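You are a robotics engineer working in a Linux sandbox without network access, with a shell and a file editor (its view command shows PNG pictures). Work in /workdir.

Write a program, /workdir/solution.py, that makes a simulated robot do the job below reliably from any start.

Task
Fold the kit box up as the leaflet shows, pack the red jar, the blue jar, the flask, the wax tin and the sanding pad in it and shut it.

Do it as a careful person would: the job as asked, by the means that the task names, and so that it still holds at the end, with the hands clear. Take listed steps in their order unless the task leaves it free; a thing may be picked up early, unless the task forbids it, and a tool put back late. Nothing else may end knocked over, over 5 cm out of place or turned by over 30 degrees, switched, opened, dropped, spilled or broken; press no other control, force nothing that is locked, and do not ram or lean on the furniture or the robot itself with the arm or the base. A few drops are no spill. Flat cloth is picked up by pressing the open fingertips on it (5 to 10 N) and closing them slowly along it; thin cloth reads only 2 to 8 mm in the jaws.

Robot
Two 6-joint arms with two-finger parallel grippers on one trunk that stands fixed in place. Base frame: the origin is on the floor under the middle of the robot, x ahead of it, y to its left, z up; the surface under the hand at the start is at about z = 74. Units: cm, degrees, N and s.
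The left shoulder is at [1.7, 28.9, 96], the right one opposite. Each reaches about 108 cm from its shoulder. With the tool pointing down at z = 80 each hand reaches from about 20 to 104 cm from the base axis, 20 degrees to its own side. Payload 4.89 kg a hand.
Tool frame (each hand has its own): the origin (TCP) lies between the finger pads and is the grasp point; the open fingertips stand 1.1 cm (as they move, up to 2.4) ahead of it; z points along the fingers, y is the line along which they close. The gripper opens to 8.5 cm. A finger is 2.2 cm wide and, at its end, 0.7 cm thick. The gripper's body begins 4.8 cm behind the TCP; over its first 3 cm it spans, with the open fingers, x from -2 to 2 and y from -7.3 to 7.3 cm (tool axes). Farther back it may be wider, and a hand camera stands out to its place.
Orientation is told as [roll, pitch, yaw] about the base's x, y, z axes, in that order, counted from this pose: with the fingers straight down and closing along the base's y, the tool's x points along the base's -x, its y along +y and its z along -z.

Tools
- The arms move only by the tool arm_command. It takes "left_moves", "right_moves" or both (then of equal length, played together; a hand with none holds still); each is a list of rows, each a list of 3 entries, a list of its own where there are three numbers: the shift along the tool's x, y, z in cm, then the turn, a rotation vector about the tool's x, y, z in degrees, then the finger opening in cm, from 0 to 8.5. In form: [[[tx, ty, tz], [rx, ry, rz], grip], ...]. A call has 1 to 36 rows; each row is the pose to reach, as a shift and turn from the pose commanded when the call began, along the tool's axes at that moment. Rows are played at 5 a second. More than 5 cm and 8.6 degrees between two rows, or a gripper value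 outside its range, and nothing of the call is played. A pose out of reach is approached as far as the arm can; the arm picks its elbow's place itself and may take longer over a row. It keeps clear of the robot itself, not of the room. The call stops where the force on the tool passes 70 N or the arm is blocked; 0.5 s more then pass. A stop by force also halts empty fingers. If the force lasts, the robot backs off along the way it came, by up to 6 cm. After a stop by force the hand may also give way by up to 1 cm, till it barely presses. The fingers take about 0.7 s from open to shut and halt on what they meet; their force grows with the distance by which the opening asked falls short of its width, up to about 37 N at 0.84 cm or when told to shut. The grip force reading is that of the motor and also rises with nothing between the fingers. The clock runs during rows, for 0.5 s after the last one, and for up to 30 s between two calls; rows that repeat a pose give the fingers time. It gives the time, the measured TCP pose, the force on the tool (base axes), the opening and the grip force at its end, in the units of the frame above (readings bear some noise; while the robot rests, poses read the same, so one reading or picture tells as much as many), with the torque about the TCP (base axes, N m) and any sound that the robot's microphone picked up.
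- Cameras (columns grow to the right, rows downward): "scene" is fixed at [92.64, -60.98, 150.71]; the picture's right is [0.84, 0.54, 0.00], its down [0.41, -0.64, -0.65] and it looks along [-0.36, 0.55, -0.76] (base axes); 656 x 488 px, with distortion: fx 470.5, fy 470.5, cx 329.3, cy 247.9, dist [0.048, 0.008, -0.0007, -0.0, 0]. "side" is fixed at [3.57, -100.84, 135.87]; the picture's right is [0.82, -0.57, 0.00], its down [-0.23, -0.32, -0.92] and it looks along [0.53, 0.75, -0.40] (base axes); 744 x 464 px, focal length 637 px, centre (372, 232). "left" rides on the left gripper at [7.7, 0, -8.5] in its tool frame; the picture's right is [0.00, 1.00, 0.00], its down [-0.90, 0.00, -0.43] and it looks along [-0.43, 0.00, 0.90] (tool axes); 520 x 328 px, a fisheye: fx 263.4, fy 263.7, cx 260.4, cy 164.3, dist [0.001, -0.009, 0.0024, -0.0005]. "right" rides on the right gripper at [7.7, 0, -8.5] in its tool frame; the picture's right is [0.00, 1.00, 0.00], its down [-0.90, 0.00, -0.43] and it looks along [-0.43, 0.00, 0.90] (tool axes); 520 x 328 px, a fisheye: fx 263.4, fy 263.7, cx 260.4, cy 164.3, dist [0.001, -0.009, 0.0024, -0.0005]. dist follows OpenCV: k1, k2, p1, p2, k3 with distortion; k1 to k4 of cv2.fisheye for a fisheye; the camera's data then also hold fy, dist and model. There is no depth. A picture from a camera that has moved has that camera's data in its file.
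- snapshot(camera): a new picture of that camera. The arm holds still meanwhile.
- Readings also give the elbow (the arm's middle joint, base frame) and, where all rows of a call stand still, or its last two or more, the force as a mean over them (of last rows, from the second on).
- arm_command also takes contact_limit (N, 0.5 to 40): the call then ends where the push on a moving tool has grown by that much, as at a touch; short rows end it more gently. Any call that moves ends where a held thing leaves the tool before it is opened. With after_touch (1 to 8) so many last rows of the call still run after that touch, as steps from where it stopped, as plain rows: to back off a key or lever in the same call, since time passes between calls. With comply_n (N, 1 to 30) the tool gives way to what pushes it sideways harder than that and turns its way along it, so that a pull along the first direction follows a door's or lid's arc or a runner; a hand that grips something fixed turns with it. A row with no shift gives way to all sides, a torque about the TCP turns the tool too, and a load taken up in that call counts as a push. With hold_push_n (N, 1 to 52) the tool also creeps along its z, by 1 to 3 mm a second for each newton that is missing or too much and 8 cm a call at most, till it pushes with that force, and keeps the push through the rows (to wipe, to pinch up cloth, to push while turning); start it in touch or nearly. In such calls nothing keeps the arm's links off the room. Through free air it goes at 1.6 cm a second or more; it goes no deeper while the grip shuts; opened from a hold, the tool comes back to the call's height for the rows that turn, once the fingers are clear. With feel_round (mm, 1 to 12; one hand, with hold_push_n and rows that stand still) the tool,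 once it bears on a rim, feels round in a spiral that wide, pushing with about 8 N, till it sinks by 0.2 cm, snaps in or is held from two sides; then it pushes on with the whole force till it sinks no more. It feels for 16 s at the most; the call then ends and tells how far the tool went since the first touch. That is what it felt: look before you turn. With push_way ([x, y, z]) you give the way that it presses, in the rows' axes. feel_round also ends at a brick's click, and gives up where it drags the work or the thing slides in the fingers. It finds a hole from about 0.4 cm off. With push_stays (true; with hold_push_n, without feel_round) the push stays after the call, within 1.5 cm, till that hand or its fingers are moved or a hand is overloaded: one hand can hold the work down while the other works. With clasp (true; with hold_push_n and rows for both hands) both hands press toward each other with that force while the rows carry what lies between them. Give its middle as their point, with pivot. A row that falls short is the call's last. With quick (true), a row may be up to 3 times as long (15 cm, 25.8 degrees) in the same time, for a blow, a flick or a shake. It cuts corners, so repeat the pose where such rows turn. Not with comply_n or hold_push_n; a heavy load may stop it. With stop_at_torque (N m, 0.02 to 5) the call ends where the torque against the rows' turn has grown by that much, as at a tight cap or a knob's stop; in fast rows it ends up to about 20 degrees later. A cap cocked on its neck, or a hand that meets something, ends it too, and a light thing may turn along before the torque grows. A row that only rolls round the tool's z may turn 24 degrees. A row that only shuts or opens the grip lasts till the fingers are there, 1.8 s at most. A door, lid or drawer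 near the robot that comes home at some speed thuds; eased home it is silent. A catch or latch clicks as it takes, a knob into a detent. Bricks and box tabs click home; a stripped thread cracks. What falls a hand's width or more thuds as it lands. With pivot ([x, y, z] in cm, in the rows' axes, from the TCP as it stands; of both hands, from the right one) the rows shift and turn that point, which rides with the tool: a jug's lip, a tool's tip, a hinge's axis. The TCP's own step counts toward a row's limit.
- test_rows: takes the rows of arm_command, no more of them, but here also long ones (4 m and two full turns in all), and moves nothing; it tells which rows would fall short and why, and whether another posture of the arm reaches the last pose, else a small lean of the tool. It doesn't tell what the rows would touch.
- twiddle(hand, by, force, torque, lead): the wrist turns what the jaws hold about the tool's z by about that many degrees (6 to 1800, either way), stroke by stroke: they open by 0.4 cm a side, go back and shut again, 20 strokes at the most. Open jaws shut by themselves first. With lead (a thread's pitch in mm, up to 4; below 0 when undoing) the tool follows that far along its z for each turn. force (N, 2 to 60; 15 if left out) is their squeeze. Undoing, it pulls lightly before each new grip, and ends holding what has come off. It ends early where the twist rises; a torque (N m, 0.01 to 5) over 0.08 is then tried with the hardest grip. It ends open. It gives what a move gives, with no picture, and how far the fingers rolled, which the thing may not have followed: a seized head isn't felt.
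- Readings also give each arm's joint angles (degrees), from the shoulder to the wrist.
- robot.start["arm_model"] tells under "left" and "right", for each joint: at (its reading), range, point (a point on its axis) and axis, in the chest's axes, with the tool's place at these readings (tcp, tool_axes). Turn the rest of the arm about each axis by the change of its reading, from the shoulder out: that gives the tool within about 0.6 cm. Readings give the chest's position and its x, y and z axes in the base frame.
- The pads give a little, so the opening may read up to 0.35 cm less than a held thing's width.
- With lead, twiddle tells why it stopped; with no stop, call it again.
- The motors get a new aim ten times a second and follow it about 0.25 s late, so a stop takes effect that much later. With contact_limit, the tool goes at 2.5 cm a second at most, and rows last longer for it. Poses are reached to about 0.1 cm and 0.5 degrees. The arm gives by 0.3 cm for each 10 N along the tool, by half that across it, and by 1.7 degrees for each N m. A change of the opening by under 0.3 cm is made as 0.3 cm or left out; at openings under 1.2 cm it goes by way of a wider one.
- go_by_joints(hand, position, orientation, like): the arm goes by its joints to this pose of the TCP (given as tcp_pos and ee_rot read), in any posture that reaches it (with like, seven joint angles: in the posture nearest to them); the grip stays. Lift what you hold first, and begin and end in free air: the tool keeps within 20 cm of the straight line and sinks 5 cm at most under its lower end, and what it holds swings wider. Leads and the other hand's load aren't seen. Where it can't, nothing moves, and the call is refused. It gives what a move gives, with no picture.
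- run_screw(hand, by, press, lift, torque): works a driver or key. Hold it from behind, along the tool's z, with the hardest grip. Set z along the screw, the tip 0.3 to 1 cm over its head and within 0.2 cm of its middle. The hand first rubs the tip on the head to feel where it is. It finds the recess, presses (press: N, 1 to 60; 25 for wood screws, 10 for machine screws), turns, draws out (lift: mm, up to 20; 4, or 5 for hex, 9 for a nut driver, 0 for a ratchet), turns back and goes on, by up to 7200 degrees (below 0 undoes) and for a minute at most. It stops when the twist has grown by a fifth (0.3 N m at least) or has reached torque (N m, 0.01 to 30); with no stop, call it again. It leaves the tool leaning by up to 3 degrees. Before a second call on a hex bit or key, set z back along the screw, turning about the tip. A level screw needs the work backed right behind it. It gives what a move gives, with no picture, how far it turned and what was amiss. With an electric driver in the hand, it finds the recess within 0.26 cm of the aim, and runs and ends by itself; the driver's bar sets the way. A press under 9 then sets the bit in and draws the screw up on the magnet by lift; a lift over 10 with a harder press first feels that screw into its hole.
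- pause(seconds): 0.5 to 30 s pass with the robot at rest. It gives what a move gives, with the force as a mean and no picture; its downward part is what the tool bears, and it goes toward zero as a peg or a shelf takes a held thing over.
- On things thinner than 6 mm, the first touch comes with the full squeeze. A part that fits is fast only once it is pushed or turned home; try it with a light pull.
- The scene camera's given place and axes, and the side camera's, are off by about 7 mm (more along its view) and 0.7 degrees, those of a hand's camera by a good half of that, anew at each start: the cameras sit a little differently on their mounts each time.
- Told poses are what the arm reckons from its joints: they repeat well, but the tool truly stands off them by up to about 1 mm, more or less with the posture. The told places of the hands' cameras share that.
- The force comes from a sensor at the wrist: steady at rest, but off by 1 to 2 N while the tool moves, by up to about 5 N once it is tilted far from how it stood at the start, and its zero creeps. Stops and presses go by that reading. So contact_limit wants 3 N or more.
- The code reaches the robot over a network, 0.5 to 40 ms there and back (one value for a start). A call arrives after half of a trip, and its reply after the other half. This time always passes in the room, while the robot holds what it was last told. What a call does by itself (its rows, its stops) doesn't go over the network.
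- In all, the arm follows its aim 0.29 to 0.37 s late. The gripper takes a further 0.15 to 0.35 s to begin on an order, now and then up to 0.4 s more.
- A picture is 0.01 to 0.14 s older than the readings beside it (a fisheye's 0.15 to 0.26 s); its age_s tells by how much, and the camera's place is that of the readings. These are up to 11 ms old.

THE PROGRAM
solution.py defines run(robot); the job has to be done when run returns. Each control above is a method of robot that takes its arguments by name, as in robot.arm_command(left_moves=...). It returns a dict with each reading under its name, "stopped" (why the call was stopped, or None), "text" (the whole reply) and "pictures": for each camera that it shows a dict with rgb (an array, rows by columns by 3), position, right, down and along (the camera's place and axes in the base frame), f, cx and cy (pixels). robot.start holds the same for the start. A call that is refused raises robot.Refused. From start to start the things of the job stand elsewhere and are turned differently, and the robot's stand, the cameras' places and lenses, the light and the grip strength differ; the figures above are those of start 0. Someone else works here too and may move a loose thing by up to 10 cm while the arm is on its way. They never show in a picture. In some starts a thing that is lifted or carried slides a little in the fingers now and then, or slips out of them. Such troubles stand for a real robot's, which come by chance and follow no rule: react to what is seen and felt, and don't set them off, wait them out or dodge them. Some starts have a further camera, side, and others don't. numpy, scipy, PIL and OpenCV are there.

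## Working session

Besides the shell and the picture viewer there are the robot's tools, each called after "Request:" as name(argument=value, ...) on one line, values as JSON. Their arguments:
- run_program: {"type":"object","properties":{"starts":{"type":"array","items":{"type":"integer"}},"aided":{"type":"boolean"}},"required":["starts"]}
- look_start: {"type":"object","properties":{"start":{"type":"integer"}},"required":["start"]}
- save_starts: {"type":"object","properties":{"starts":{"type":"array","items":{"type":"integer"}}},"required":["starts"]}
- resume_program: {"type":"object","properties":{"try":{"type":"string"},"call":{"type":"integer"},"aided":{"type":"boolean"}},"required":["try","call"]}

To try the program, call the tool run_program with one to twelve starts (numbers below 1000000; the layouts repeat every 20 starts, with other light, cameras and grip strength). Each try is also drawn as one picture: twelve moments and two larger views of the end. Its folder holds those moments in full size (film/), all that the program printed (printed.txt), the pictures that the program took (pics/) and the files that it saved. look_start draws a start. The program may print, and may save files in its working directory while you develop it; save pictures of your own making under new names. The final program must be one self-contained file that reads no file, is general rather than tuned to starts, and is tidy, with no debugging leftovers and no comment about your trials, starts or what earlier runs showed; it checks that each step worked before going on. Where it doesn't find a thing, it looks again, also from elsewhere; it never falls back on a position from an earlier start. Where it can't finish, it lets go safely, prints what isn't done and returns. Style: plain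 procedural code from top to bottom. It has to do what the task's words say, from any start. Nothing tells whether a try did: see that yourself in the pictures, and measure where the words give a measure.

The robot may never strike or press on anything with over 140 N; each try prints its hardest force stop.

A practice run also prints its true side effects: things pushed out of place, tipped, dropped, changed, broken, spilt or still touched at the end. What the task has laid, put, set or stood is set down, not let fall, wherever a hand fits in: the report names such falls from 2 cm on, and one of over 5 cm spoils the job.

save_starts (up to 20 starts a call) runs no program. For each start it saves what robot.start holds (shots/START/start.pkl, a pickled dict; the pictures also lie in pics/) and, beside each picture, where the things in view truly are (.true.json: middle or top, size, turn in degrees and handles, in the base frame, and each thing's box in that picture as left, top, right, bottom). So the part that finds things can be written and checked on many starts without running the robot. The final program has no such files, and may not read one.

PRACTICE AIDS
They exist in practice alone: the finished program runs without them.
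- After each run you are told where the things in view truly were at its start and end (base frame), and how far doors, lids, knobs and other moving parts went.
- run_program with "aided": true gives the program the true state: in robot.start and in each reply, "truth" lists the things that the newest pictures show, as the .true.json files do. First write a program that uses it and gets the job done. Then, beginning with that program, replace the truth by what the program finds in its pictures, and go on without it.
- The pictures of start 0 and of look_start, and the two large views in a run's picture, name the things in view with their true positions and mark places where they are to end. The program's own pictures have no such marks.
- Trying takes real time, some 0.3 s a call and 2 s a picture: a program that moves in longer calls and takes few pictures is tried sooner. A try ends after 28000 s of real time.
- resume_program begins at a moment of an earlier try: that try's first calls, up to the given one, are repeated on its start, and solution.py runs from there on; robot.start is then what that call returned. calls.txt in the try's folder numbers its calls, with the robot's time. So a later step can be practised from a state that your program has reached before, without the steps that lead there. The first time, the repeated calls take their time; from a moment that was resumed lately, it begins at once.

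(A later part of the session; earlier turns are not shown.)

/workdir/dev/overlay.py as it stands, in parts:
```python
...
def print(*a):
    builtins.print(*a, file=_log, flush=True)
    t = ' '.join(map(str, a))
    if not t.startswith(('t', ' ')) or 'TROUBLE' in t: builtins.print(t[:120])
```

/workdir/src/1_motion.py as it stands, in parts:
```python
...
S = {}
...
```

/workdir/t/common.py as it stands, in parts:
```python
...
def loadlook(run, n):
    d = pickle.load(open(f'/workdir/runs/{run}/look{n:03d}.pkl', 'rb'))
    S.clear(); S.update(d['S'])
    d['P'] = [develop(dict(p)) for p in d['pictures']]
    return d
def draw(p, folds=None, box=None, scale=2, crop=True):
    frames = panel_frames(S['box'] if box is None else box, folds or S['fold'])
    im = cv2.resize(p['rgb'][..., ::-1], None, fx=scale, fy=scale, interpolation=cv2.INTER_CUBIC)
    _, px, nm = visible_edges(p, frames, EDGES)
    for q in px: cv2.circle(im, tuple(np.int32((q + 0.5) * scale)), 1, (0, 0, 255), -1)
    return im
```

```bash
cd /workdir; cat dev/overlay.py; ls runs | tail -30; ls runs/046_start29
```

```text
# ======== debug overlay
import pickle, time as _time, os
np.set_printoptions(precision=2, suppress=True, linewidth=220)
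D = dict(ang={}, true={}, n=0, box=None)
NAMES = {'left side': 'near side', 'right side': 'far side', 'lid flap': 'flap', 'left lid wing': 'near wing', 'right lid wing': 'far wing',
         'left front ear': 'near front ear', 'right front ear': 'far front ear', 'left back ear': 'near back ear', 'right back ear': 'far back ear'}
def _short(n): return ''.join(w[0] for w in n.split()) if n.startswith(('near', 'far')) else n.replace(' wall', '').replace('wall ', '')
def _absorb(reply):
    for t in reply.get('truth') or []:
        D['true'][t['name']] = t
def true_folds():
    out = {}
    for n, t in D['true'].items():
        if 'now' in t and n.startswith('kit box '):
            n = n[8:]
            if S['flip'][1] < 0: n = n.replace('left', '@').replace('right', 'left').replace('@', 'right')
            out[NAMES.get(n, n)] = t['now']
    return out
def true_box():
    b = D['true'].get('kit box')
    if not b: return None
    f = S['flip']; c = np.array(b['centre']) * f
    return np.array([c[0], c[1], wrap(b['yaw'] if f[1] > 0 else 180 - b['yaw'])])
def now(): return f"t{S['reply']['time']:.0f}"
def tstate():
    b = D['true'].get('kit box')
    return '' if not b else f"box {true_box()} tilt {b['tilt']} " + ' '.join(f'{_short(n)}={a:.0f}' for n, a in sorted(true_folds().items()) if abs(a) > 1.5)
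def _vstate():
    b = D['true'].get('kit box')
    return '' if not b else f"tilt {b['tilt']} " + ' '.join(f'{_short(n)}={a:.0f}' for n, a in sorted(true_folds().items()) if n in ('back wall', 'lid', 'flap'))
_note = note
def note(reply):
    _absorb(reply); _note(reply)
    for l in reply['text'].split('\n'):
        if l.startswith('heard'): print('  ', now(), l[:90])
    if reply.get('stopped') and 'changed' not in reply['stopped']: print('  ', now(), 'STOP', reply['stopped'][:100])
    if VERBOSE and 'box' in S:
        print('     ', now(), *[f"{h[0]} {in_box(tip_of(h)).round(1)} F{force(h).round()}" for h in HANDS if np.linalg.norm(tip_of(h) - D.get('last' + h, 0)) > 0.15], _vstate() if VERBOSE > 1 else '')
    for h in HANDS: D['last' + h] = tip_of(h)
def _boxes(gap):
    g = gap/2; L = tip_length(gap); out = []
    for s in (-1, 1):
        out += [((0, s*(g+0.45), L-1.9), (1.1, 0.5, 1.9)), ((0, s*(0.7*g+2.3), -3), (1.4, 1.5, 1.2))]
    out += [((0, 0, -6.3), (1.9, 5.8+0.35*g, 1.7)), ((0, 0, -13.5), (3.3, 3.3, 5.5)), ((7.65, 0, -9.35), (1.65, 2.2, 1.9)), ((-4.1, 0, -9.7), (1.1, 2, 2.3)), ((0, 0, -24.5), (4.5, 4.5, 5.5))]
    return np.array([o[0] for o in out], float), np.array([o[1] for o in out], float)
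_G = np.array([[i, j, k] for i in (-1, -.5, 0, .5, 1) for j in (-1, -.5, 0, .5, 1) for k in (-1, -.5, 0, .5, 1) if max(abs(i), abs(j), abs(k)) == 1])
def hand_gap(a, b):
    best = 99
    if np.linalg.norm(a[0]-b[0]) > 45: return best
    for u, v in ((a, b), (b, a)):
        c, h = _boxes(u[2]); P = (c[:, None]+h[:, None]*_G).reshape(-1, 3)@u[1].T+u[0]
        c, h = _boxes(v[2]); Q = (P-v[0])@v[1]
        d = np.abs(Q[:, None]-c)-h
        best = min(best, (np.linalg.norm(np.maximum(d, 0), axis=2)+np.minimum(d.max(2), 0)).min())
    return best
_play = play
def play(rows, options):
    n = len(next(iter(rows.values())))
    still = {h: (*measured(h), S[h][2]) for h in HANDS}
    d = [hand_gap(*[rows[h][i] if h in rows else still[h] for h in HANDS]) for i in range(n)]
    if min(d) < 0.7: print(f"   !! hands {min(d):.1f} apart at {now()} row {np.argmin(d)}/{n}")
    r = _play(rows, options)
    for h in rows:
        err = measured(h)[0] - rows[h][-1][0]
        if not r and np.linalg.norm(err) > 0.9 and np.linalg.norm(force(h)) < 3 and 'hold_push_n' not in options: print('  ', now(), h, 'short', err)
    return r
def _raw(p): return {k: v for k, v in p.items() if k not in ('smooth', 'grey', 'warmth', 'green', 'black', 'card', 'woody')}
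def _state(): return pickle.loads(pickle.dumps({k: v for k, v in S.items() if k not in ('robot', 'reply', 'room', 'heights')}))
_photograph = photograph
def photograph(*hands):
    rest(0.6)
    out = []
    for hand in hands:
        r = S['robot'].snapshot(camera=real(hand)); _absorb(r)
        out.append(develop(dict(r['pictures'][real(hand)], camera=real(hand))))
    D['n'] += 1
    pickle.dump(dict(pictures=[_raw(p) for p in out], S=_state(), true=D['true'], folds=true_folds(), box=true_box(), time=S['reply']['time']), open(f"look{D['n']:03d}.pkl", 'wb'))
    return out
_measure = measure
def measure(pictures, names):
    t = _time.process_time()
    try:
        _measure(pictures, names)
    finally:
        tb, tf = true_box(), true_folds()
        if tb is not None:
            bad = ' '.join(f"{_short(n)}:{S['fold'][n]:.0f}/{a:.0f}" for n, a in tf.items() if n in names or abs(S['fold'][n] - a) > 5)
            print(f"  {now()} look{D['n']} err {S['box'] - tb} {bad}")
        else:
            print(f"  {now()} look{D['n']} {S['box']}", ' '.join(f"{_short(n)}:{S['fold'][n]:.0f}" for n in names))
    if OVERRIDE and tb is not None:
        S['fold'] = {n: (tf.get(n, a) if abs(tf.get(n, a)) > 1 else 0.0) for n, a in S['fold'].items()}
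        if np.abs(S['box'] - tb)[:2].max() > 0.2 or abs(S['box'][2] - tb[2]) > 1: S['box'] = tb
def _save_state(tag):
    pickle.dump({k: v for k, v in S.items() if k not in ('robot', 'reply')}, open(f"state_{tag}.pkl", 'wb'))
def _traced(name, show=lambda r, *a: ''):
    f = globals()[name]
    def g(*a, **k):
        try:
            r = f(*a, **k)
        except Trouble as e:
            print(now(), name, 'TROUBLE', e, [f'{in_box(tip_of(h))} F{force(h)}' for h in HANDS] if 'box' in S else '', tstate()); raise
        print(now(), name, show(r, *a))
        return r
    globals()[name] = g
def _thing_err(name):
    t = D['true'].get(name)
    if not t: return ''
    c = np.array(t['centre']) * S['flip']
    return f"err {S['things'][name][:2] - c[:2]} z {c[2] - TABLE:.1f} tilt {t['tilt']}" + ('' if is_round(name) else f" yaw {wrap(S['things'][name][2] - t['yaw'] * S['flip'][1], 180):.0f}")
_traced('survey', lambda r: f"{S['box']} {tstate()}")
_traced('drag_blank', lambda r, g: f"goal {g} got {S['box']} {tstate()}")
_traced('take_hold', lambda r, n, h: f"{n} {h} {r} lean {S['held'].get(h, {}).get('lean')} gap {reading(h, 'finger_gap')}")
_traced('set_down', lambda r, h, p, *a: f"{h} {r} {p}")
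_traced('pack', lambda r, n: f"{n} {in_tray(n)} {_thing_err(n)}")
_traced('carry_out', lambda r, w, *a: f"{w} {tstate()}")
_carry_out = carry_out
def carry_out(what, *a):
    _save_state(what.split()[0] + '_' + what.split()[-1] + f"_{S['reply']['time']:.0f}")
    if STOP_AT and what.startswith(STOP_AT): raise Trouble('stop here')
    return _carry_out(what, *a)
def trace(text, hand=None):
    extra = f"tip {in_box(tip_of(hand))} F {force(hand)} g {reading(hand, 'finger_gap')} " + ' '.join(f'{_short(n)}={a:.0f}' for n, a in true_folds().items() if n in ('front wall', 'wall top', 'inner wall', 'lid', 'back wall', 'flap') and abs(a) > 2) if hand else ''
    print('    .', now(), text, extra)
_take_hold = take_hold
def take_hold(name, hand):
    r = _take_hold(name, hand)
    if r and INHAND: photograph(hand)
    return r
if RESUME:
    RESUME[0] = globals().get('FROM') or RESUME[0]
    import base64, zlib
    def survey():
        keep = {k: S[k] for k in ('robot', 'reply')}
        S.update(pickle.loads(zlib.decompress(base64.b64decode(RESUME[1])))); S.update(keep); _absorb(S['reply'])
        if not S['locked'] and S['clicks'] >= 2:
            S['locked'] = LOCKED; S['fold'].update(LOCKED)
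            if globals().get('FROM'): S['fold'].update(dict.fromkeys(['back wall', 'lid', 'flap', 'near wing', 'far wing'], 0.0))
    _co = carry_out
    def carry_out(what, *a):
        if RESUME[0] and not what.startswith(RESUME[0]): return
        RESUME[0] = None
        return _co(what, *a)
import builtins, atexit
_log = open('log.txt', 'w')
def print(*a):
    builtins.print(*a, file=_log, flush=True)
    t = ' '.join(map(str, a))
    if not t.startswith(('t', ' ')) or 'TROUBLE' in t: builtins.print(t[:120])
038_start3
038_start4
038_start5
038_start6
039_start1
039_start11
039_start17
039_start19
039_start2
039_start3
039_start5
039_start6
040_start20
040_start21
040_start26
040_start27
040_start28
040_start29
040_start30
040_start32
040_start33
040_start34
040_start35
040_start36
041_start28
042_start28
043_start28
044_start28
045_start28
046_start29
calls.txt
film
film.png
log.txt
look001.pkl
look002.pkl
look003.pkl
look004.pkl
look005.pkl
look006.pkl
look007.pkl
look008.pkl
look009.pkl
look010.pkl
look011.pkl
look012.pkl
look013.pkl
look014.pkl
look015.pkl
look016.pkl
look017.pkl
look018.pkl
look019.pkl
look020.pkl
look021.pkl
look022.pkl
look023.pkl
look024.pkl
look025.pkl
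look026.pkl
look027.pkl
look028.pkl
look029.pkl
look030.pkl
look031.pkl
look032.pkl
look033.pkl
look034.pkl
look035.pkl
look036.pkl
look037.pkl
look038.pkl
pics
printed.txt
solution.py
state_fold_lid_505.pkl
state_pack_box_631.pkl
state_raise_wall_436.pkl
state_shut_box_823.pkl
```

```bash
cd /workdir; cat src/3_bench.py src/4_handling.py
```

```text
# ---------------------------------------------------------------- the five things

def rounded(length, width, radius, middle=(0, 0)):
    angles = np.arange(0, 360, 15) + 7.5
    circle = np.c_[cos(angles), sin(angles)]
    return np.sign(circle) * [length / 2 - radius, width / 2 - radius] + radius * circle + middle


def prism(outline, low, high):
    return np.vstack([np.c_[outline, np.full(len(outline), z)] for z in (low, high)])


# name: length, width, corner radius, height, height of the fingertips in the grip, place in the box (x, y, yaw)
THINGS = {'red jar': (4.4, 4.4, 2.2, 3.0, 1.1, (-1.6, -4.0, 80)),
          'blue jar': (4.4, 4.4, 2.2, 3.0, 1.1, (5.1, 3.6, 36)),
          'flask': (7.3, 3.6, 0.7, 2.2, 0.6, (4.5, -2.4, -44)),
          'wax tin': (5.4, 5.4, 2.7, 2.0, 0.55, (-5.7, -0.3, -11)),
          'sanding pad': (6.6, 4.2, 0.1, 2.2, 0.6, (-1.1, 4.9, -3))}


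def is_round(name):
    return THINGS[name][0] == THINGS[name][1]


def footprint(name):
    """Points round a thing's rim, in its own frame."""
    corners = rounded(*THINGS[name][:3])
    return np.vstack([corners, (corners + np.roll(corners, 1, 0))[::6] / 2])


def beyond_thing(name, pose, points):
    """How far flat points lie outside a thing; below 0 inside it."""
    length, width, radius = THINGS[name][:3]
    over = np.abs(seen_from(points, pose)) - [length / 2 - radius, width / 2 - radius]
    return np.linalg.norm(np.maximum(over, 0), axis=-1) + np.minimum(over.max(-1), 0) - radius


def appearances(name, picture):
    """Ways to see a thing: a mask of its colour, the solids that have this colour, and the gap between them in cm."""
    warmth, green, grey = picture['warmth'], picture['green'], picture['grey']
    lid = [prism(rounded(4.4, 4.4, 2.2), 2.2, 3.0)]
    if name == 'red jar':
        return [((warmth > 0.21 + 0.8 * part) & (green < -0.44 * part), lid, 0) for part in (0.3, 0.5)]
    if name == 'blue jar':
        return [((warmth < limit) & (green < 0.11), lid, 0) for limit in (-0.2, -0.35)]
    if name == 'wax tin':
        label = [prism(rounded(4.8, 4.8, 2.4), 1.95, 2.0)]
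        return [((warmth > 0.21 + 0.55 * part) & (green > 0.26 * part), label, 0) for part in (0.35, 0.55)]
    if name == 'sanding pad':
        dull = (warmth > -0.35) & (grey > 0.15) & (np.abs(green + 0.02) < 0.07)
        block = [prism(rounded(6.6, 4.2, 0.1), 0, 2.2)]
        return [(dull & (warmth < limit) & (grey < top), block, 0) for limit, top in ((0.06, 0.85), (0.06, 0.55), (-0.06, 0.85))]
    teal = (warmth < -0.15) & (green > 0.07)
    cap = prism(rounded(1.6, 1.8, 0.1, (2.85, 0)), 0.45, 1.75)
    body = prism(rounded(5.7, 3.6, 0.7, (-0.8, 0)), 0.3, 2.1)
    stripe = prism(rounded(4.4, 0.55, 0.1, (-0.9, 1.03 * S['flip'][1])), 2.15, 2.2)
    return [(teal | (warmth < 0.13) & (grey > low), [body, cap], 0) for low in (0.5, 0.9)] + [(teal, [cap, stripe], 1.6)]


def match_blob(picture, blob, corner, solids, floor, yaws):
    """The pose that brings the solids' outline onto a blob (a mask from this corner on), and how well they overlap."""
    def drawn(pose):
        canvas = np.zeros(blob.shape, np.uint8)
        for solid in solids:
            pixels = project(picture, np.c_[placed(solid[:, :2], pose), solid[:, 2] + TABLE + floor]) - corner
            cv2.fillConvexPoly(canvas, cv2.convexHull(np.int32(pixels * 16)), 1, shift=4)
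        return canvas > 0

    def middle(mask):
        return unproject(picture, np.argwhere(mask).mean(0)[::-1] + corner, floor + solids[0][:, 2].mean())[:2]

    def best_of(yaws):
        results = []
        for yaw in yaws:
            pose = np.r_[centre, yaw]
            for _ in range(2):
                mask = drawn(pose)
                if mask.any():
                    pose[:2] += centre - middle(mask)
            mask = drawn(pose)
            results.append(((mask & blob).sum() / (mask | blob).sum(), pose))
        return max(results, key=lambda result: result[0])

    centre = middle(blob)
    size = drawn(np.r_[centre, 0]).sum()
    if not 0.4 * size < blob.sum() < 2 * size:
        return 0.0, None
    overlap, pose = best_of(yaws)
    return best_of(pose[2] + np.arange(-10, 11, 1.5)) if len(yaws) > 1 and overlap > 0.45 else (overlap, pose)


def over_tray(place):
    return (np.abs(seen_from(np.reshape(place[:2], (1, 2)), S['box'])[0]) < [9.65, 8.16]).all()


def sightings(name, picture):
    """Each place where a picture shows this thing, as (quality, pose)."""
    found, eye = [], camera_of(picture)[0]
    for mask, solids, gap in appearances(name, picture):
        mask = ndimage.binary_opening(mask, np.ones((2, 2)))
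        joined = ndimage.binary_dilation(mask, iterations=int(gap * picture['f'] / (eye[2] - TABLE) / 2) + 1) if gap else mask
        labels, _ = ndimage.label(joined)
        for label, (rows, columns) in enumerate(ndimage.find_objects(labels), 1):
            blob = ndimage.binary_fill_holes(((labels[rows, columns] == label) & mask[rows, columns]))
            if not 40 < blob.sum() < 20000 or picture['black'][rows, columns][blob].mean() > 0.25:
                continue
            place = unproject(picture, np.array([columns.start + columns.stop, rows.start + rows.stop]) / 2, 2)
            steep = (eye[2] - place[2]) / np.linalg.norm(eye - place)
            if steep < 0.5 or inboard(place[:2]) < 0 or abs(place[1]) > 72:
                continue
            margin = max(blob.shape) // 2
            overlap, pose = match_blob(picture, np.pad(blob, margin), np.array([columns.start, rows.start]) - margin, solids,
                                       2 * HALF * over_tray(place), [0] if is_round(name) else np.arange(0, 360, 15))
            if overlap > (0.55 if gap else 0.72) and (name != 'flask' or gap or has_cap(picture, pose)):
                doubts = sum(other == name and np.linalg.norm(pose[:2] - where) < 3 for other, where in S['vacant'])
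                found.append((overlap + 0.1 * steep - 0.002 * np.linalg.norm(eye - place) - 0.3 * doubts, pose))
    return found


def has_cap(picture, pose):
    ends = project(picture, np.c_[placed(np.array([[2.9, 0], [-2.9, 0]]), pose), np.full(2, TABLE + 1.3)])
    return (sample(picture['green'], ends) > 0.06).any()


def spot(name, pictures):
    """Takes the best sighting of a thing as its place. Tells whether there was one."""
    found = [sighting for picture in pictures for sighting in sightings(name, picture)]
    if found:
        S['things'][name] = max(found, key=lambda sighting: sighting[0])[1]
    return bool(found)


# ---------------------------------------------------------------- the bench

CELL = 0.5
MAP_CORNER = np.array([15.0, -85.0])
MAP = np.stack(np.meshgrid(np.arange(210), np.arange(340), indexing='ij'), -1) * CELL + MAP_CORNER


def cells(points):
    index = np.clip(np.rint((points[..., :2] - MAP_CORNER) / CELL).astype(int), 0, np.array(MAP.shape[:2]) - 1)
    return index[..., 0], index[..., 1]


def from_above(pictures, shows):
    """The map cells at which any of the pictures shows something, taking all to lie at the bench's level."""
    level = np.dstack([MAP, np.full(MAP.shape[:2], TABLE)])
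    seen = np.zeros(MAP.shape[:2], bool)
    for picture in pictures:
        eye = camera_of(picture)[0]
        close = np.linalg.norm(MAP - eye[:2], axis=-1) < 1.6 * (eye[2] - TABLE)
        seen |= close & (sample(1.0 * shows(picture), project(picture, level)) > 0.5)
    return seen


def inboard(points):
    """How far flat points lie behind the bench's front edge."""
    start, slope = S['edge']
    return points[..., 0] - start - slope * points[..., 1]


def find_edge(wood):
    solid = ndimage.binary_opening(wood, np.ones((6, 3)))
    columns = solid.any(0) & (np.abs(MAP[0, :, 1]) < 60)
    x, y = MAP[solid.argmax(0), 0, 0][columns], MAP[0, columns, 1]
    lines = [(start, slope) for start in np.arange(20, 70, 0.25) for slope in np.arange(-0.3, 0.31, 0.01)]
    return max(lines, key=lambda line: np.exp(-2 * (x - line[0] - line[1] * y) ** 2).sum())


def beyond_blank(points):
    """About how far flat points of the box frame lie outside the flat blank."""
    return np.min([beyond_piece(corners, points) for _, corners in PIECES], 0)


def blank_guesses(pictures, wood):
    """The likeliest poses of the flat blank: white all over, with wood round it."""
    white = from_above(pictures, lambda p: (np.abs(p['warmth']) < 0.1) & (np.abs(p['green']) < 0.05) & (p['grey'] > 0.8))
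    image = np.where(wood, -1.0, 1.0 * white) * (inboard(MAP) > 0)
    patch = np.stack(np.meshgrid(np.arange(-38, 38.1, CELL), np.arange(-38, 38.1, CELL), indexing='ij'), -1)
    outside = beyond_blank(patch).astype(np.float32)
    ring = (outside > 0.4) & (outside < 2.5)
    pattern = np.float32((outside < 0) / (outside < 0).sum() - ring / ring.sum())
    guesses = []
    for yaw in range(0, 360, 3):
        turned = ndimage.rotate(pattern, yaw, reshape=False, order=1)
        score = cv2.filter2D(np.float32(image), -1, turned, borderType=cv2.BORDER_CONSTANT)
        guesses.append((score.max(), np.r_[MAP[np.unravel_index(score.argmax(), score.shape)], wrap(yaw)]))
    chosen = []
    for _, pose in sorted(guesses, key=lambda guess: -guess[0]):
        if all(abs(wrap(pose[2] - other[2])) > 20 for other in chosen):
            chosen.append(pose)
    return chosen[:3]


def find_blank(pictures, calibrate=False):
    """Finds the bench's edge and the flat blank. Tells whether the blank's outline was seen well."""
    wood = from_above(pictures, lambda picture: picture['woody'])
    S['edge'] = S.get('edge') or find_edge(wood)
    fits, mounts = [], S['mount']
    for guess in blank_guesses(pictures, wood):
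        S['box'], S['mount'] = guess, mounts
        fits.append((fit_box(pictures, calibrate=calibrate), S['box'], S['mount']))
    share, S['box'], S['mount'] = max(fits, key=lambda fit: fit[0])
    return share > 0.45


def map_obstacles(pictures):
    """Whatever stands on the bench besides the blank and the five things: room to it, and a height for it."""
    free = from_above(pictures, lambda picture: picture['woody']) | (inboard(MAP) < 1.5)
    free |= beyond_blank(seen_from(MAP, S['box'])) < 0.6
    for name, pose in S['things'].items():
        free |= beyond_thing(name, pose, MAP) < 1.0
    labels, _ = ndimage.label(ndimage.binary_opening(free, np.ones((3, 3))))
    solid = ndimage.binary_opening(labels != labels[0, 0], np.ones((5, 5)))
    pale = solid & from_above(pictures, lambda p: (np.abs(p['warmth']) < 0.12) & (p['grey'] > 0.75))
    pale = ndimage.binary_opening(ndimage.binary_closing(pale, np.ones((5, 5))), np.ones((14, 14)))
    S['room'] = ndimage.distance_transform_edt(~solid) * CELL
    leaflets = solid & ndimage.binary_dilation(pale, iterations=12)
    depth = ndimage.maximum_filter1d(np.cumsum(leaflets, 0) * CELL, 21, axis=1)
    S['heights'] = np.where(leaflets, np.minimum(5 + 2.2 * depth, 34), 8.0 * solid)


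# ---------------------------------------------------------------- getting about

def hand_points(gap):
    """Points over the fingers, the gripper's body, its camera and the wrist, in the tool frame."""
    blocks = [((0, 0, -6.3), (1.9, 5.8 + 0.18 * gap, 1.7)), ((0, 0, -13.5), (3.7, 3.7, 5.5)), ((0, 0, -24.5), (5, 5, 5.5)),
              ((7.65, 0, -9.35), (1.65, 2.2, 1.9)), ((-4.1, 0, -9.7), (1.1, 2, 2.3))]
    for side in (-1, 1):
        blocks += [((0, side * (gap / 2 + 0.6), tip_length(gap) - 1.9), (1.1, 0.6, 1.9)),
                   ((0, side * (gap / 2 + 1.6), tip_length(gap) - 5.4), (1.4, 1.5, 1.2))]
    lattice = np.array(np.meshgrid([-1, 0, 1], [-1, -0.5, 0, 0.5, 1], [-1, 1])).reshape(3, -1).T
    return np.vstack([np.add(middle, lattice * half) for middle, half in blocks])


def height_map(without=None):
    heights = S['heights'].copy()
    for name, pose in S['things'].items():
        if name != without:
            heights[beyond_thing(name, pose, MAP) < 0.2] = THINGS[name][3] + 0.3
    frames = panel_frames(S['box'], S['fold'])
    card = np.vstack([on_panels(frames, SPREAD), on_panels(frames, EDGES)])
    np.maximum.at(heights, cells(card), card[:, 2] - TABLE)
    return heights


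def widened(heights, cm):
    size = 2 * int(cm / CELL) + 1
    return cv2.dilate(heights, cv2.getStructuringElement(cv2.MORPH_ELLIPSE, (size, size)))


def travel(hand, goal):
    """Goes to a pose by the lowest route that clears everything. Tells whether a held thing was lost on the way."""
    start, held = S[hand], S['held'].get(hand)
    points = hand_points(max(start[2], goal[2]))
    if held:
        points = np.vstack([points, held['points']])
    heights = widened(height_map(held and held['name']), 1.5)
    shares = np.linspace(0, 1, 41)
    poses = [between(hand, start, goal, share) for share in shares]
    bodies = np.array([points @ axes.T for _, axes, _ in poses])
    a, b = start[0][:2], goal[0][:2]
    best = None
    for corners in [[a, b]] + [[a, (x, a[1]), (x, b[1]), b] for x in range(36, 84, 3)]:
        way = np.r_[0, np.cumsum(np.linalg.norm(np.diff(corners, axis=0), axis=1) + 1e-6)]
        track = np.stack([np.interp(shares * way[-1], way, part) for part in np.transpose(corners)], 1)
        needed = (TABLE + 1.5 + heights[cells(bodies[..., :2] + track[:, None])] - bodies[..., 2]).max(1)
        levels = (needed - 0.7 * way[-1] * np.abs(shares - shares[:, None])).max(1)
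        levels = np.maximum(ndimage.maximum_filter1d(levels, 3), [place[2] for place, _, _ in poses])
        cost = levels.max() + 0.1 * way[-1] + (2 * max(0, 5 - inboard(track).min()) if held else 0)
        if best is None or cost < best[0]:
            best = cost, np.c_[track, levels], way[-1]
    _, route, length = best
    stride = int(np.clip(160 / max(length, 1), 1, 5))
    path = [(place, axes, gap) for place, (_, axes, gap) in zip(route, poses)]
    return move({hand: path[:-1:stride] + [path[-1], goal]})


def stand_by(hand):
    pose = at([52, 42 * SIDE[hand], TABLE + 30], posture(0), OPEN)
    if np.linalg.norm(S[hand][0] - pose[0]) > 3:
        travel(hand, pose)


# ---------------------------------------------------------------- looking round

def survey_poses(number):
    """Fingertip place (x, y to the hand's own side), yaw and lean toward the middle for the views from high up."""
    x, y, yaw, lean = ((62, 21, 0, 0), (68, 36, -90, 8), (74, 44, 0, 0), (50, 30, 0, 0), (78, 24, -90, 0))[number]
    return {hand: at([x, y * side, TABLE + 38], posture(yaw * side, lean, -Y * side), OPEN) for hand, side in SIDE.items()}


def survey_view(number):
    move({hand: shifted(S[hand], Z * max(0, TABLE + 38 - tip_of(hand)[2])) for hand in HANDS})
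    move(survey_poses(number))
    return photograph(*HANDS)


def search_for(names):
    """Looks over the bench from one place after another till these things have been seen."""
    missing = list(names)
    for number in (1, 0, 2, 3, 4):
        pictures = survey_view(number)
        missing = [name for name in missing if not spot(name, pictures)]
        if not missing:
            return
    raise Trouble('cannot find the ' + ', the '.join(missing))


def mirror():
    S['flip'] = np.array([1.0, -1.0, 1.0])
    x, y, yaw = S['box']
    S['box'] = np.array([x, -y, wrap(180 - yaw)])
    S['edge'] = S['edge'][0], -S['edge'][1]
    take_poses()


def overview(hand, y):
    """A pose from which a hand's camera sees the box from above."""
    return at_box([0.5, y, 24], posture(0), OPEN)


def survey():
    """Finds the blank, the five things and the obstacles, and learns how the hands' cameras sit."""
    pictures = survey_view(0)
    for number in range(1, 5):
        pictures += survey_view(number)
        if find_blank(pictures, calibrate=True):
            break
    else:
        raise Trouble('cannot find the flat box')
    if abs(wrap(S['box'][2])) > 90:
        mirror()
    missing = [name for name in THINGS if not spot(name, pictures)]
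    if missing:
        search_for(missing)
    map_obstacles(pictures)
    for hand, y in ((LID_HAND, 22), (FRONT_HAND, -8)):
        travel(hand, at_box([2, y, 14], posture(0), OPEN))
    close = photograph(*HANDS)
    before = S['box'], S['fold'], S['mount']
    if fit_box(close) > 0.45 and np.linalg.norm(S['box'][:2] - before[0][:2]) < 0.8:
        S['box'] = before[0]
        fit_box(pictures + close, (4, 3, 2), calibrate=True)
    else:
        find_blank_again()


def find_blank_again():
    for number in range(5):
        pictures = survey_view(number)
        for name in THINGS:
            spot(name, pictures)
        if find_blank(pictures):
            return
    raise Trouble('cannot find the flat box')


# ---------------------------------------------------------------- picking and placing

def crowding(pose, maps):
    """How much of the hand comes near anything, with the nearest counting most."""
    points = hand_points(pose[2]) @ pose[1].T + pose[0]
    return sum(weight * min(6, (heights[cells(points)] > points[:, 2] - TABLE).sum()) for weight, heights in maps)


def crowding_maps(without):
    heights = height_map(without)
    return [(weight, widened(heights, cm)) for weight, cm in ((4, 0), (1.5, 0.5), (0.6, 1), (0.25, 2))]


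def best_grip(name, hand):
    """The pose of the open hand round a thing, and by how much it leans."""
    x, y, yaw = S['things'][name]
    width, tips = THINGS[name][1], THINGS[name][4]
    centre = np.array([x, y, TABLE + tips + 0.7 + 2 * HALF * over_tray([x, y])])
    maps, now = crowding_maps(name), lean_and_yaw(hand, S[hand][1])[1]
    choices = []
    for heading in wrap(np.arange(0, 360, 15) if is_round(name) else yaw + np.array([0, 180])):
        for lean in (0, 12, -12, 24, -24):
            axes = posture(heading) @ turn(Y, lean)
            pose = at(centre + 0.7 * axes[:, 2] + Z * 1.1 * abs(sin(lean)), axes, width + 1.8)
            cost = (crowding(pose, maps) + 0.4 * abs(lean) + 0.01 * abs(heading) + 0.004 * abs(heading - now)
                    + 0.5 * max(0, abs(heading + 40 * SIDE[hand]) - 160) + 15 * max(0, stretch(hand, wrist_of(pose) + 4 * Z) - REACH))
            choices.append((cost, pose, lean, heading))
    return min(choices, key=lambda choice: choice[0])[1:]


def holds(hand, name):
    return reading(hand, 'finger_gap') > THINGS[name][1] - 1.0 and reading(hand, 'finger_force') > 6


def take_hold(name, hand):
    """One try at gripping a thing and lifting it a little."""
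    before = S['things'][name]
    travel(hand, with_gap(shifted(best_grip(name, hand)[0], 10 * Z), OPEN))
    if not spot(name, photograph(hand)):
        S['vacant'].append((name, before[:2]))
        lift(hand, 22)
        if not spot(name, photograph(hand)):
            search_for([name])
        return False
    if np.linalg.norm(S['things'][name][:2] - before[:2]) > 3:
        return False
    pose, lean, heading = best_grip(name, hand)
    move({hand: shifted(pose, 8 * Z)})
    lower(hand, pose, 4.0)
    move({hand: [with_gap(pose, THINGS[name][1] - 0.6)] * 3})
    if holds(hand, name):
        place, floor = np.r_[S['things'][name][:2], heading], TABLE + 2 * HALF * over_tray(S['things'][name])
        rim = np.c_[placed(footprint(name), place), np.full(len(footprint(name)), floor)]
        S['held'][hand] = dict(name=name, lean=lean, place=place, floor=floor, grip=S[hand], points=(rim - S[hand][0]) @ S[hand][1])
        if not move({hand: shifted(S[hand], 2 * Z)}, cm=1.0) and holds(hand, name):
            return True
    open_and_rise(hand, name, 1.8)
    return False


def open_and_rise(hand, name, play_cm):
    S['held'].pop(hand, None)
    move({hand: [with_gap(S[hand], THINGS[name][1] + play_cm)] * 3})
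    move({hand: shifted(S[hand], 3 * Z)}, cm=1.5)
    lift(hand, 11)


def holding_at(hand, place, floor):
    """The hand's pose that has the held thing standing at a place; of the two ways round, the handier."""
    held, maps, choices = S['held'][hand], crowding_maps(S['held'][hand]['name']), []
    for heading in wrap(place[2] + np.array([0, 180])):
        spin = turn(Z, heading - held['place'][2])
        tcp = spin @ (held['grip'][0] - [*held['place'][:2], held['floor']]) + [*place[:2], TABLE + floor]
        pose = tcp, spin @ held['grip'][1], held['grip'][2]
        cost = (crowding(pose, maps[:1]) + 0.02 * abs(heading) + 0.5 * max(0, abs(heading + 40 * SIDE[hand]) - 160)
                + 15 * max(0, stretch(hand, wrist_of(pose)) - REACH))
        choices.append((cost, pose))
    return min(choices, key=lambda choice: choice[0])[1]


def set_down(hand, place, floor, hover, slack):
    """Carries the held thing to a place and lowers it till it stands. Tells whether it was let go there."""
    name = S['held'][hand]['name']
    pose = holding_at(hand, place, floor)
    if not travel(hand, shifted(pose, hover * Z)) and holds(hand, name):
        if not move({hand: shifted(pose, 1.0 * Z)}, cm=0.5, contact_limit=5):
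            move({hand: shifted(pose, -0.25 * Z)}, cm=0.2, contact_limit=4)
        if holds(hand, name):
            if measured(hand)[0][2] - pose[0][2] > slack:
                move({hand: shifted(pose, hover * Z)})
                return False
            open_and_rise(hand, name, 0.7)
            S['things'][name] = np.array(place, float)
            return True
    S['held'].pop(hand)
    S['things'][name] = np.r_[tip_of(hand)[:2], 0]
    move({hand: with_gap(shifted(S[hand], 4 * Z), OPEN)})
    print(f'The {name} slipped out of the fingers.')
    return False


def pick(name):
    """Gives the hand that has picked the thing up."""
    for _ in range(6):
        hand = LID_HAND if S['things'][name][1] > 0 else FRONT_HAND
        stand_by(HANDS[1 - HANDS.index(hand)])
        try:
            if take_hold(name, hand):
                return hand
        except Trouble as trouble:
            print(f'Taking the {name}: {trouble}.')
            let_go()
    raise Trouble(f'cannot pick up the {name}')


def parking_place(name, hand, goal):
    """A free spot near a thing's place that is out of the way of the box, now and at its goal."""
    spots = MAP[::2, ::2].reshape(-1, 2)
    here = S['held'][hand]['place']
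    cost = 0.1 * np.linalg.norm(spots - here[:2], axis=1) + np.interp(S['room'][cells(spots)], [0, 7.5, 11], [34, 3.5, 0])
    cost += 3 * np.maximum(0, 7 - inboard(spots)) + 3 * np.maximum(0, stretch(hand, np.c_[spots, np.full(len(spots), 104)]) - 84)
    cost += 0.2 * np.maximum(0, -spots[:, 1] * SIDE[hand]) + 2 * np.maximum(0, np.abs(spots[:, 1]) - 50)
    near = np.argsort(cost)[:3500]
    spots, cost = spots[near], cost[near]
    for share in np.linspace(0, 1, 5):
        cost += 2 * np.maximum(0, 8.5 - beyond_blank(seen_from(spots, S['box'] + share * (goal - S['box']))))
    cost += 3 * np.maximum(0, 6.5 - beyond_work(seen_from(spots, goal)))
    for other, pose in S['things'].items():
        if other != name:
            cost += 2 * np.maximum(0, 7.5 - beyond_thing(other, pose, spots))
    return np.r_[spots[cost.argmin()], 0]


def put_aside(hand, goal):
    name = S['held'][hand]['name']
    for _ in range(3):
        place = parking_place(name, hand, goal)
        if set_down(hand, place, 0, 3.0, 1.6) or hand not in S['held']:
            return
        S['room'][np.linalg.norm(MAP - place[:2], axis=-1) < 6] = 0
    raise Trouble(f'there is no free spot for the {name}')


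# ---------------------------------------------------------------- making room for the work

FINGER_ZONES = [np.add(strip(y0, half, y1, half), [x, 0]) for x, half, y0, y1 in (
    (16.6, 1.7, 1.9, 5.1), (-16.6, 1.7, 1.9, 5.1), (15.2, 1.8, 22.4, 25.6), (-15.2, 1.8, 22.4, 25.6),
    (0, 2.3, -29.5, -19), (0, 2.2, 33, 37.3))]
ON_THE_BENCH = np.array([(-16.4, 3.5), (-15.1, 24), (0, 35), (0, -22), (-12, -10), (-9, 29)])
FARTHEST_WRISTS = {LID_HAND: np.array([(16.4, 3.5), (15.1, 24)]), FRONT_HAND: np.array([(13.5, -9.3), (13.3, -3.5), (0, 9)])}


def beyond_work(points):
    return np.min([beyond_blank(points)] + [beyond_piece(zone, points) for zone in FINGER_ZONES], 0)


def things_in_the_way(goals):
    """For each thing, which of these goals for the blank it would hinder."""
    hindered = {}
    for name, pose in S['things'].items():
        rim = placed(footprint(name)[::3], pose)
        least = min(1.3, beyond_blank(seen_from(rim, S['box'])).min() - 0.3)
        hindered[name] = np.min([beyond_piece(zone, seen_from(rim, goals)).min(1) for zone in FINGER_ZONES], 0) < 0.7
        for share in (0.25, 0.5, 0.75, 1):
            hindered[name] |= beyond_blank(seen_from(rim, S['box'] + share * (goals - S['box']))).min(1) < least
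    return hindered


def plan_work_place():
    """Where the blank is best folded, and the things that must leave for that."""
    if max(S['fold'].values()) > 12:
        return S['box'], [name for name, hindered in things_in_the_way(S['box'][None]).items() if hindered[0]]
    grid = np.meshgrid(np.arange(40, 86, 0.5), np.arange(-22, 17, 1.0), np.arange(-24, 25, 3.0))
    goals = np.vstack([S['box'], np.reshape(grid, (3, -1)).T])
    spare = np.where(np.arange(len(goals)) > 0, 0.8, 0)
    outline = np.vstack([corners for _, corners in PIECES])
    cost = 25 * np.maximum(0, 0.7 + spare - S['room'][cells(placed(np.vstack([outline, *FINGER_ZONES]), goals))].min(1))
    cost += 12 * np.maximum(0, 0.3 + spare - inboard(placed(ON_THE_BENCH, goals)).min(1))
    for hand, wrists in FARTHEST_WRISTS.items():
        flat = placed(wrists, goals)
        cost += 6 * np.maximum(0, stretch(hand, np.dstack([flat, np.full(flat.shape[:2], 100)])).max(1) + spare - REACH)
    change = np.abs(goals - S['box'])
    cost += 6 * spare + 0.12 * np.hypot(change[:, 0], change[:, 1]) + 0.08 * change[:, 2]
    cost += 0.08 * np.abs(goals[:, 2]) + np.maximum(0, np.abs(goals[:, 2]) - 18) + 0.5 * np.maximum(0, np.abs(goals[:, 1] + 4) - 14)
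    near = np.argsort(cost)[:1500]
    goals, cost = goals[near], cost[near]
    least = min(1.2, S['room'][cells(placed(outline, S['box']))].min())
    for share in (0.25, 0.5, 0.75):
        cost += 15 * np.maximum(0, least - S['room'][cells(placed(outline, S['box'] + share * (goals - S['box'])))].min(1))
    hindered = things_in_the_way(goals)
    best = np.argmin(cost + 4 * sum(hindered.values()))
    return goals[best], [name for name in THINGS if hindered[name][best]]


def drag_blank(goal):
    """Slides the blank over the bench with a finger pressed on each end of it."""
    start = S['box']
    spots = {LID_HAND: np.array([(0, 24), (5, 22), (6, 18), (6, 15)]), FRONT_HAND: np.array([(0, -4), (6, -5)])}
    spots = {hand: options[np.argmax(np.minimum(inboard(placed(options, start)), 3))] for hand, options in spots.items()}

    def pose(hand, box, height):
        return at(in_room([*spots[hand], height], box), posture(box[2]))

    for hand in HANDS:
        travel(hand, pose(hand, start, 6))
    if move({hand: pose(hand, start, 0.8) for hand in HANDS}, cm=1.0, contact_limit=12):
        raise Trouble('something lies on the blank')
    longest = max(np.linalg.norm(pose(hand, goal, 0)[0] - pose(hand, start, 0)[0]) for hand in HANDS)
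    steps = int(np.clip(longest / 0.6, 4, 24))
    shares = np.r_[np.zeros(9), np.linspace(0, 1 + 0.4 / max(longest, 1), steps + 1)[1:], [1 + 0.4 / max(longest, 1)] * 2]
    move({hand: [pose(hand, start + share * (goal - start), 0.8) for share in shares] for hand in HANDS}, hold_push_n=15)
    move({hand: shifted(S[hand], 4 * Z) for hand in HANDS}, cm=1.5)
    S['box'] = goal
    move({LID_HAND: overview(LID_HAND, 22), FRONT_HAND: overview(FRONT_HAND, -8)})
    pictures = photograph(*HANDS)
    for name in THINGS:
        spot(name, pictures)
    if not find_blank(pictures):
        find_blank_again()


def make_room():
    """Moves things aside and slides the blank till there is room for the fingers all round it."""
    for _ in range(10):
        goal, hindering = plan_work_place()
        if hindering:
            hand = pick(hindering[0])
            put_aside(hand, goal)
            stand_by(hand)
        elif np.abs(goal - S['box']).max() > 0.3:
            drag_blank(goal)
        else:
            return
    raise Trouble('there is no room to fold the box')
```

```bash
cd /workdir; tail -60 runs/046_start29/log.txt | cut -c1-200
```

```text
      t994 r [ -3.  -12.7   6. ] F[ 0. -2.  1.] tilt 0 back=88 flap=85 lid=94
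      t997 r [ -0. -15.  20.] F[ 0. -2. -0.] tilt 0 back=88 flap=85 lid=94
      t999 tilt 0 back=88 flap=85 lid=94
  t999 look33 err [-0.06  0.03 -0.14] lid:93/94
      t1002 r [ -0.1 -11.    9.4] F[ 0. -1. -0.] tilt 0 back=88 flap=85 lid=94
      t1004 r [ 0.  -7.7  6.3] F[ 0. -1. -0.] tilt 0 back=88 flap=85 lid=94
      t1007 r [ 0.  -7.7  5.8] F[-3. -2. 10.] tilt 0 back=88 flap=85 lid=94
    . t1007 press tip [ 0.01 -7.67  5.8 ] F [-3.  -2.1 10.5] g 0.0 back=88 inner=86 front=90 top=93 flap=85 lid=94
      t1008 l [0.3 5.6 5.8] F[ 0.  1. -3.] tilt 0 back=88 flap=85 lid=94
      t1009 l [0.2 5.5 5.4] F[ 1.  1. -2.] tilt 0 back=88 flap=85 lid=94
      t1010 l [0.2 5.4 5.1] F[ 1.  1. -2.] tilt 0 back=88 flap=85 lid=94
      t1011 l [0.2 5.4 5. ] F[ 0.  1. -2.] tilt 0 back=88 flap=85 lid=94
      t1013 r [ -0.1 -12.7  10.4] F[ 1. -1. -1.] tilt 0 back=88 flap=85 lid=94
      t1015 l [0.2 5.  4.3] F[0. 0. 1.] tilt 0 back=88 flap=85 lid=95
      t1018 tilt 0 back=88 flap=85 lid=95
      t1021 l [ 0.2  8.  12.2] F[ 0.  1. -2.] tilt 0 back=88 flap=85 lid=95
      t1024 tilt 0 back=88 flap=85 lid=95
      t1028 l [ 0.5 14.  23.9] F[-0. -0. -1.] r [  0.5 -14.   24. ] F[ 1. -1. -1.] tilt 0 back=88 flap=85 lid=95
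      t1030 tilt 0 back=88 flap=85 lid=95
  t1030 look34 err [ 0.2  -0.08 -0.03] back:87/88 lid:86/95
Trying to shut the box: the lid does not stay shut.
      t1033 l [ 0.3 14.2 38. ] F[ 0.  0. -0.] r [  0.1 -13.8  37.9] F[ 1. -1. -1.] tilt 0 back=88 flap=85 lid=95
      t1034 l [-11.7  14.8  37.9] F[ 0.  0. -0.] r [ -6.1 -26.7  38. ] F[ 1. -0. -1.] tilt 0 back=88 flap=85 lid=95
      t1036 tilt 0 back=88 flap=85 lid=95
  t1036 look35 err [ 0.13 -0.1  -0.13] back:87/88 lid:105/95
      t1040 l [ 0.5 24.  23.9] F[ 0. -0.  0.] r [  0.4 -14.   23.9] F[ 0. -1. -0.] tilt 0 back=88 flap=85 lid=95
      t1041 tilt 0 back=88 flap=85 lid=95
  t1041 look36 err [ 0.21 -0.04  0.18] back:87/88 lid:88/95
      t1046 r [ -3.  -11.7  14.1] F[ 1. -2.  1.] tilt 0 back=88 flap=85 lid=95
      t1046 r [-3.1 -8.7  9.1] F[-0. -2.  1.] tilt 0 back=88 flap=85 lid=95
      t1049 r [-3.1 -8.7  5.1] F[ 0. -2.  2.] tilt 0 back=88 flap=85 lid=95
      t1051 r [-3.1 -8.7  4.2] F[ 0. -4. 16.] tilt 0 back=88 flap=85 lid=95
    . t1051 press tip [-3.06 -8.7   4.19] F [ 0.  -3.5 15.7] g 3.29 back=88 inner=86 front=90 top=93 flap=85 lid=95
      t1053 l [-0.  13.9 20.1] F[ 1.  1. -3.] tilt 0 back=88 flap=85 lid=95
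      t1056 l [-0.  11.  10.3] F[ 0.  1. -3.] tilt 0 back=88 flap=85 lid=95
      t1058 l [-0.   6.9  7.3] F[ 1.  1. -3.] tilt 0 back=88 flap=85 lid=95
      t1060 l [-0.   5.9  5.9] F[ 2.  3. -2.] tilt 0 back=88 flap=85 lid=95
      t1062 r [ -3.1 -12.6   6. ] F[ 0. -2.  1.] tilt 0 back=88 flap=85 lid=95
      t1066 r [ -0. -15.  20.] F[ 0. -1. -0.] tilt 0 back=88 flap=85 lid=95
      t1067 tilt 0 back=88 flap=85 lid=95
  t1067 look37 err [-0.07  0.1  -0.09] lid:93/95
      t1070 r [ -0.  -11.1   9.5] F[ 0. -1. -1.] tilt 0 back=88 flap=85 lid=95
      t1073 r [-0.  -7.7  6.3] F[ 0. -1. -0.] tilt 0 back=88 flap=85 lid=95
      t1075 r [ 0.  -7.7  5.8] F[-2. -2. 10.] tilt 0 back=88 flap=85 lid=95
    . t1075 press tip [ 0.   -7.74  5.76] F [-2.3 -2.1 10.3] g 0.0 back=88 inner=86 front=90 top=93 flap=85 lid=95
      t1077 l [0.3 5.6 5.6] F[ 0.  1. -2.] tilt 0 back=88 flap=85 lid=95
      t1078 l [0.2 5.5 5.4] F[ 1.  2. -3.] tilt 0 back=88 flap=85 lid=95
      t1079 l [0.2 5.4 5.2] F[ 1.  1. -2.] tilt 0 back=88 flap=85 lid=95
      t1080 l [0.3 5.4 4.9] F[ 1.  1. -2.] tilt 0 back=88 flap=85 lid=95
      t1082 r [ -0.1 -12.8  10.3] F[ 0. -1. -1.] tilt 0 back=88 flap=85 lid=95
      t1084 l [0.2 5.  4.3] F[1. 1. 0.] tilt 0 back=88 flap=85 lid=95
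      t1088 tilt 0 back=88 flap=85 lid=95
      t1090 l [ 0.3  8.  12.3] F[ 0.  1. -2.] tilt 0 back=88 flap=85 lid=95
      t1094 tilt 0 back=88 flap=85 lid=95
      t1097 l [ 0.5 14.  24. ] F[-0. -0. -0.] r [  0.5 -13.9  24. ] F[ 0. -1. -1.] tilt 0 back=88 flap=85 lid=95
      t1098 tilt 0 back=88 flap=85 lid=95
  t1098 look38 err [ 0.17 -0.03  0.13] back:87/88 lid:86/95
Trying to shut the box: the lid does not stay shut.
t1098 carry_out TROUBLE could not shut the box ['[ 0.32 14.2  23.91] F[-0.1  0.1  0.1]', '[  0.2  -13.7   24.04] F[-0.1 -0.8 -1.2]'] box [71.4  4.6 -8. ] tilt 0 back=88 fbe=90 ffe=90 fs=90 fw=96 flap=
Giving up: could not shut the box. Still to do: shut the box.
```

```bash
cd /workdir; cat > t/t20.py <<'E'
exec(open('/workdir/t/common.py').read())
ims=[]
for n in (26,29):
    d=loadlook('046_start29', n)
    print(n, {k:round(v) for k,v in S['fold'].items()}, d['folds'])
    for p in d['P']:
        a=draw(p, folds={**S['fold'], **d['folds']}, box=d['box'])
        ims.append(a)
h=[np.hstack(ims[:2]), np.hstack([ims[2], ims[2]*0])]
cv2.imwrite('/tmp/a.png', np.vstack(h))
E
python3 t/t20.py
```

```text
26 {'front wall': 90, 'wall top': 93, 'inner wall': 86, 'back wall': 88, 'lid': 92, 'flap': 87, 'near side': 90, 'near front ear': 90, 'near back ear': 88, 'near wing': 97, 'far side': 90, 'far front ear': 90, 'far back ear': 87, 'far wing': 96} {'back wall': 88.7, 'near back ear': 89.6, 'far back ear': 89.5, 'near side': 91.3, 'far side': 89.6, 'inner wall': 86.0, 'front wall': 89.5, 'wall top': 93.3, 'near front ear': 89.6, 'far front ear': 89.6, 'flap': 86.2, 'lid': 93.7, 'far wing': 95.7, 'near wing': 95.5}
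29 {'front wall': 90, 'wall top': 93, 'inner wall': 86, 'back wall': 90, 'lid': 57, 'flap': 87, 'near side': 90, 'near front ear': 90, 'near back ear': 88, 'near wing': 94, 'far side': 90, 'far front ear': 90, 'far back ear': 86, 'far wing': 97} {'back wall': 87.9, 'near back ear': 89.5, 'far back ear': 89.5, 'near side': 91.3, 'far side': 89.6, 'inner wall': 86.0, 'front wall': 89.5, 'wall top': 93.3, 'near front ear': 89.6, 'far front ear': 89.6, 'flap': 85.5, 'lid': 94.3, 'far wing': 95.7, 'near wing': 95.5}
```

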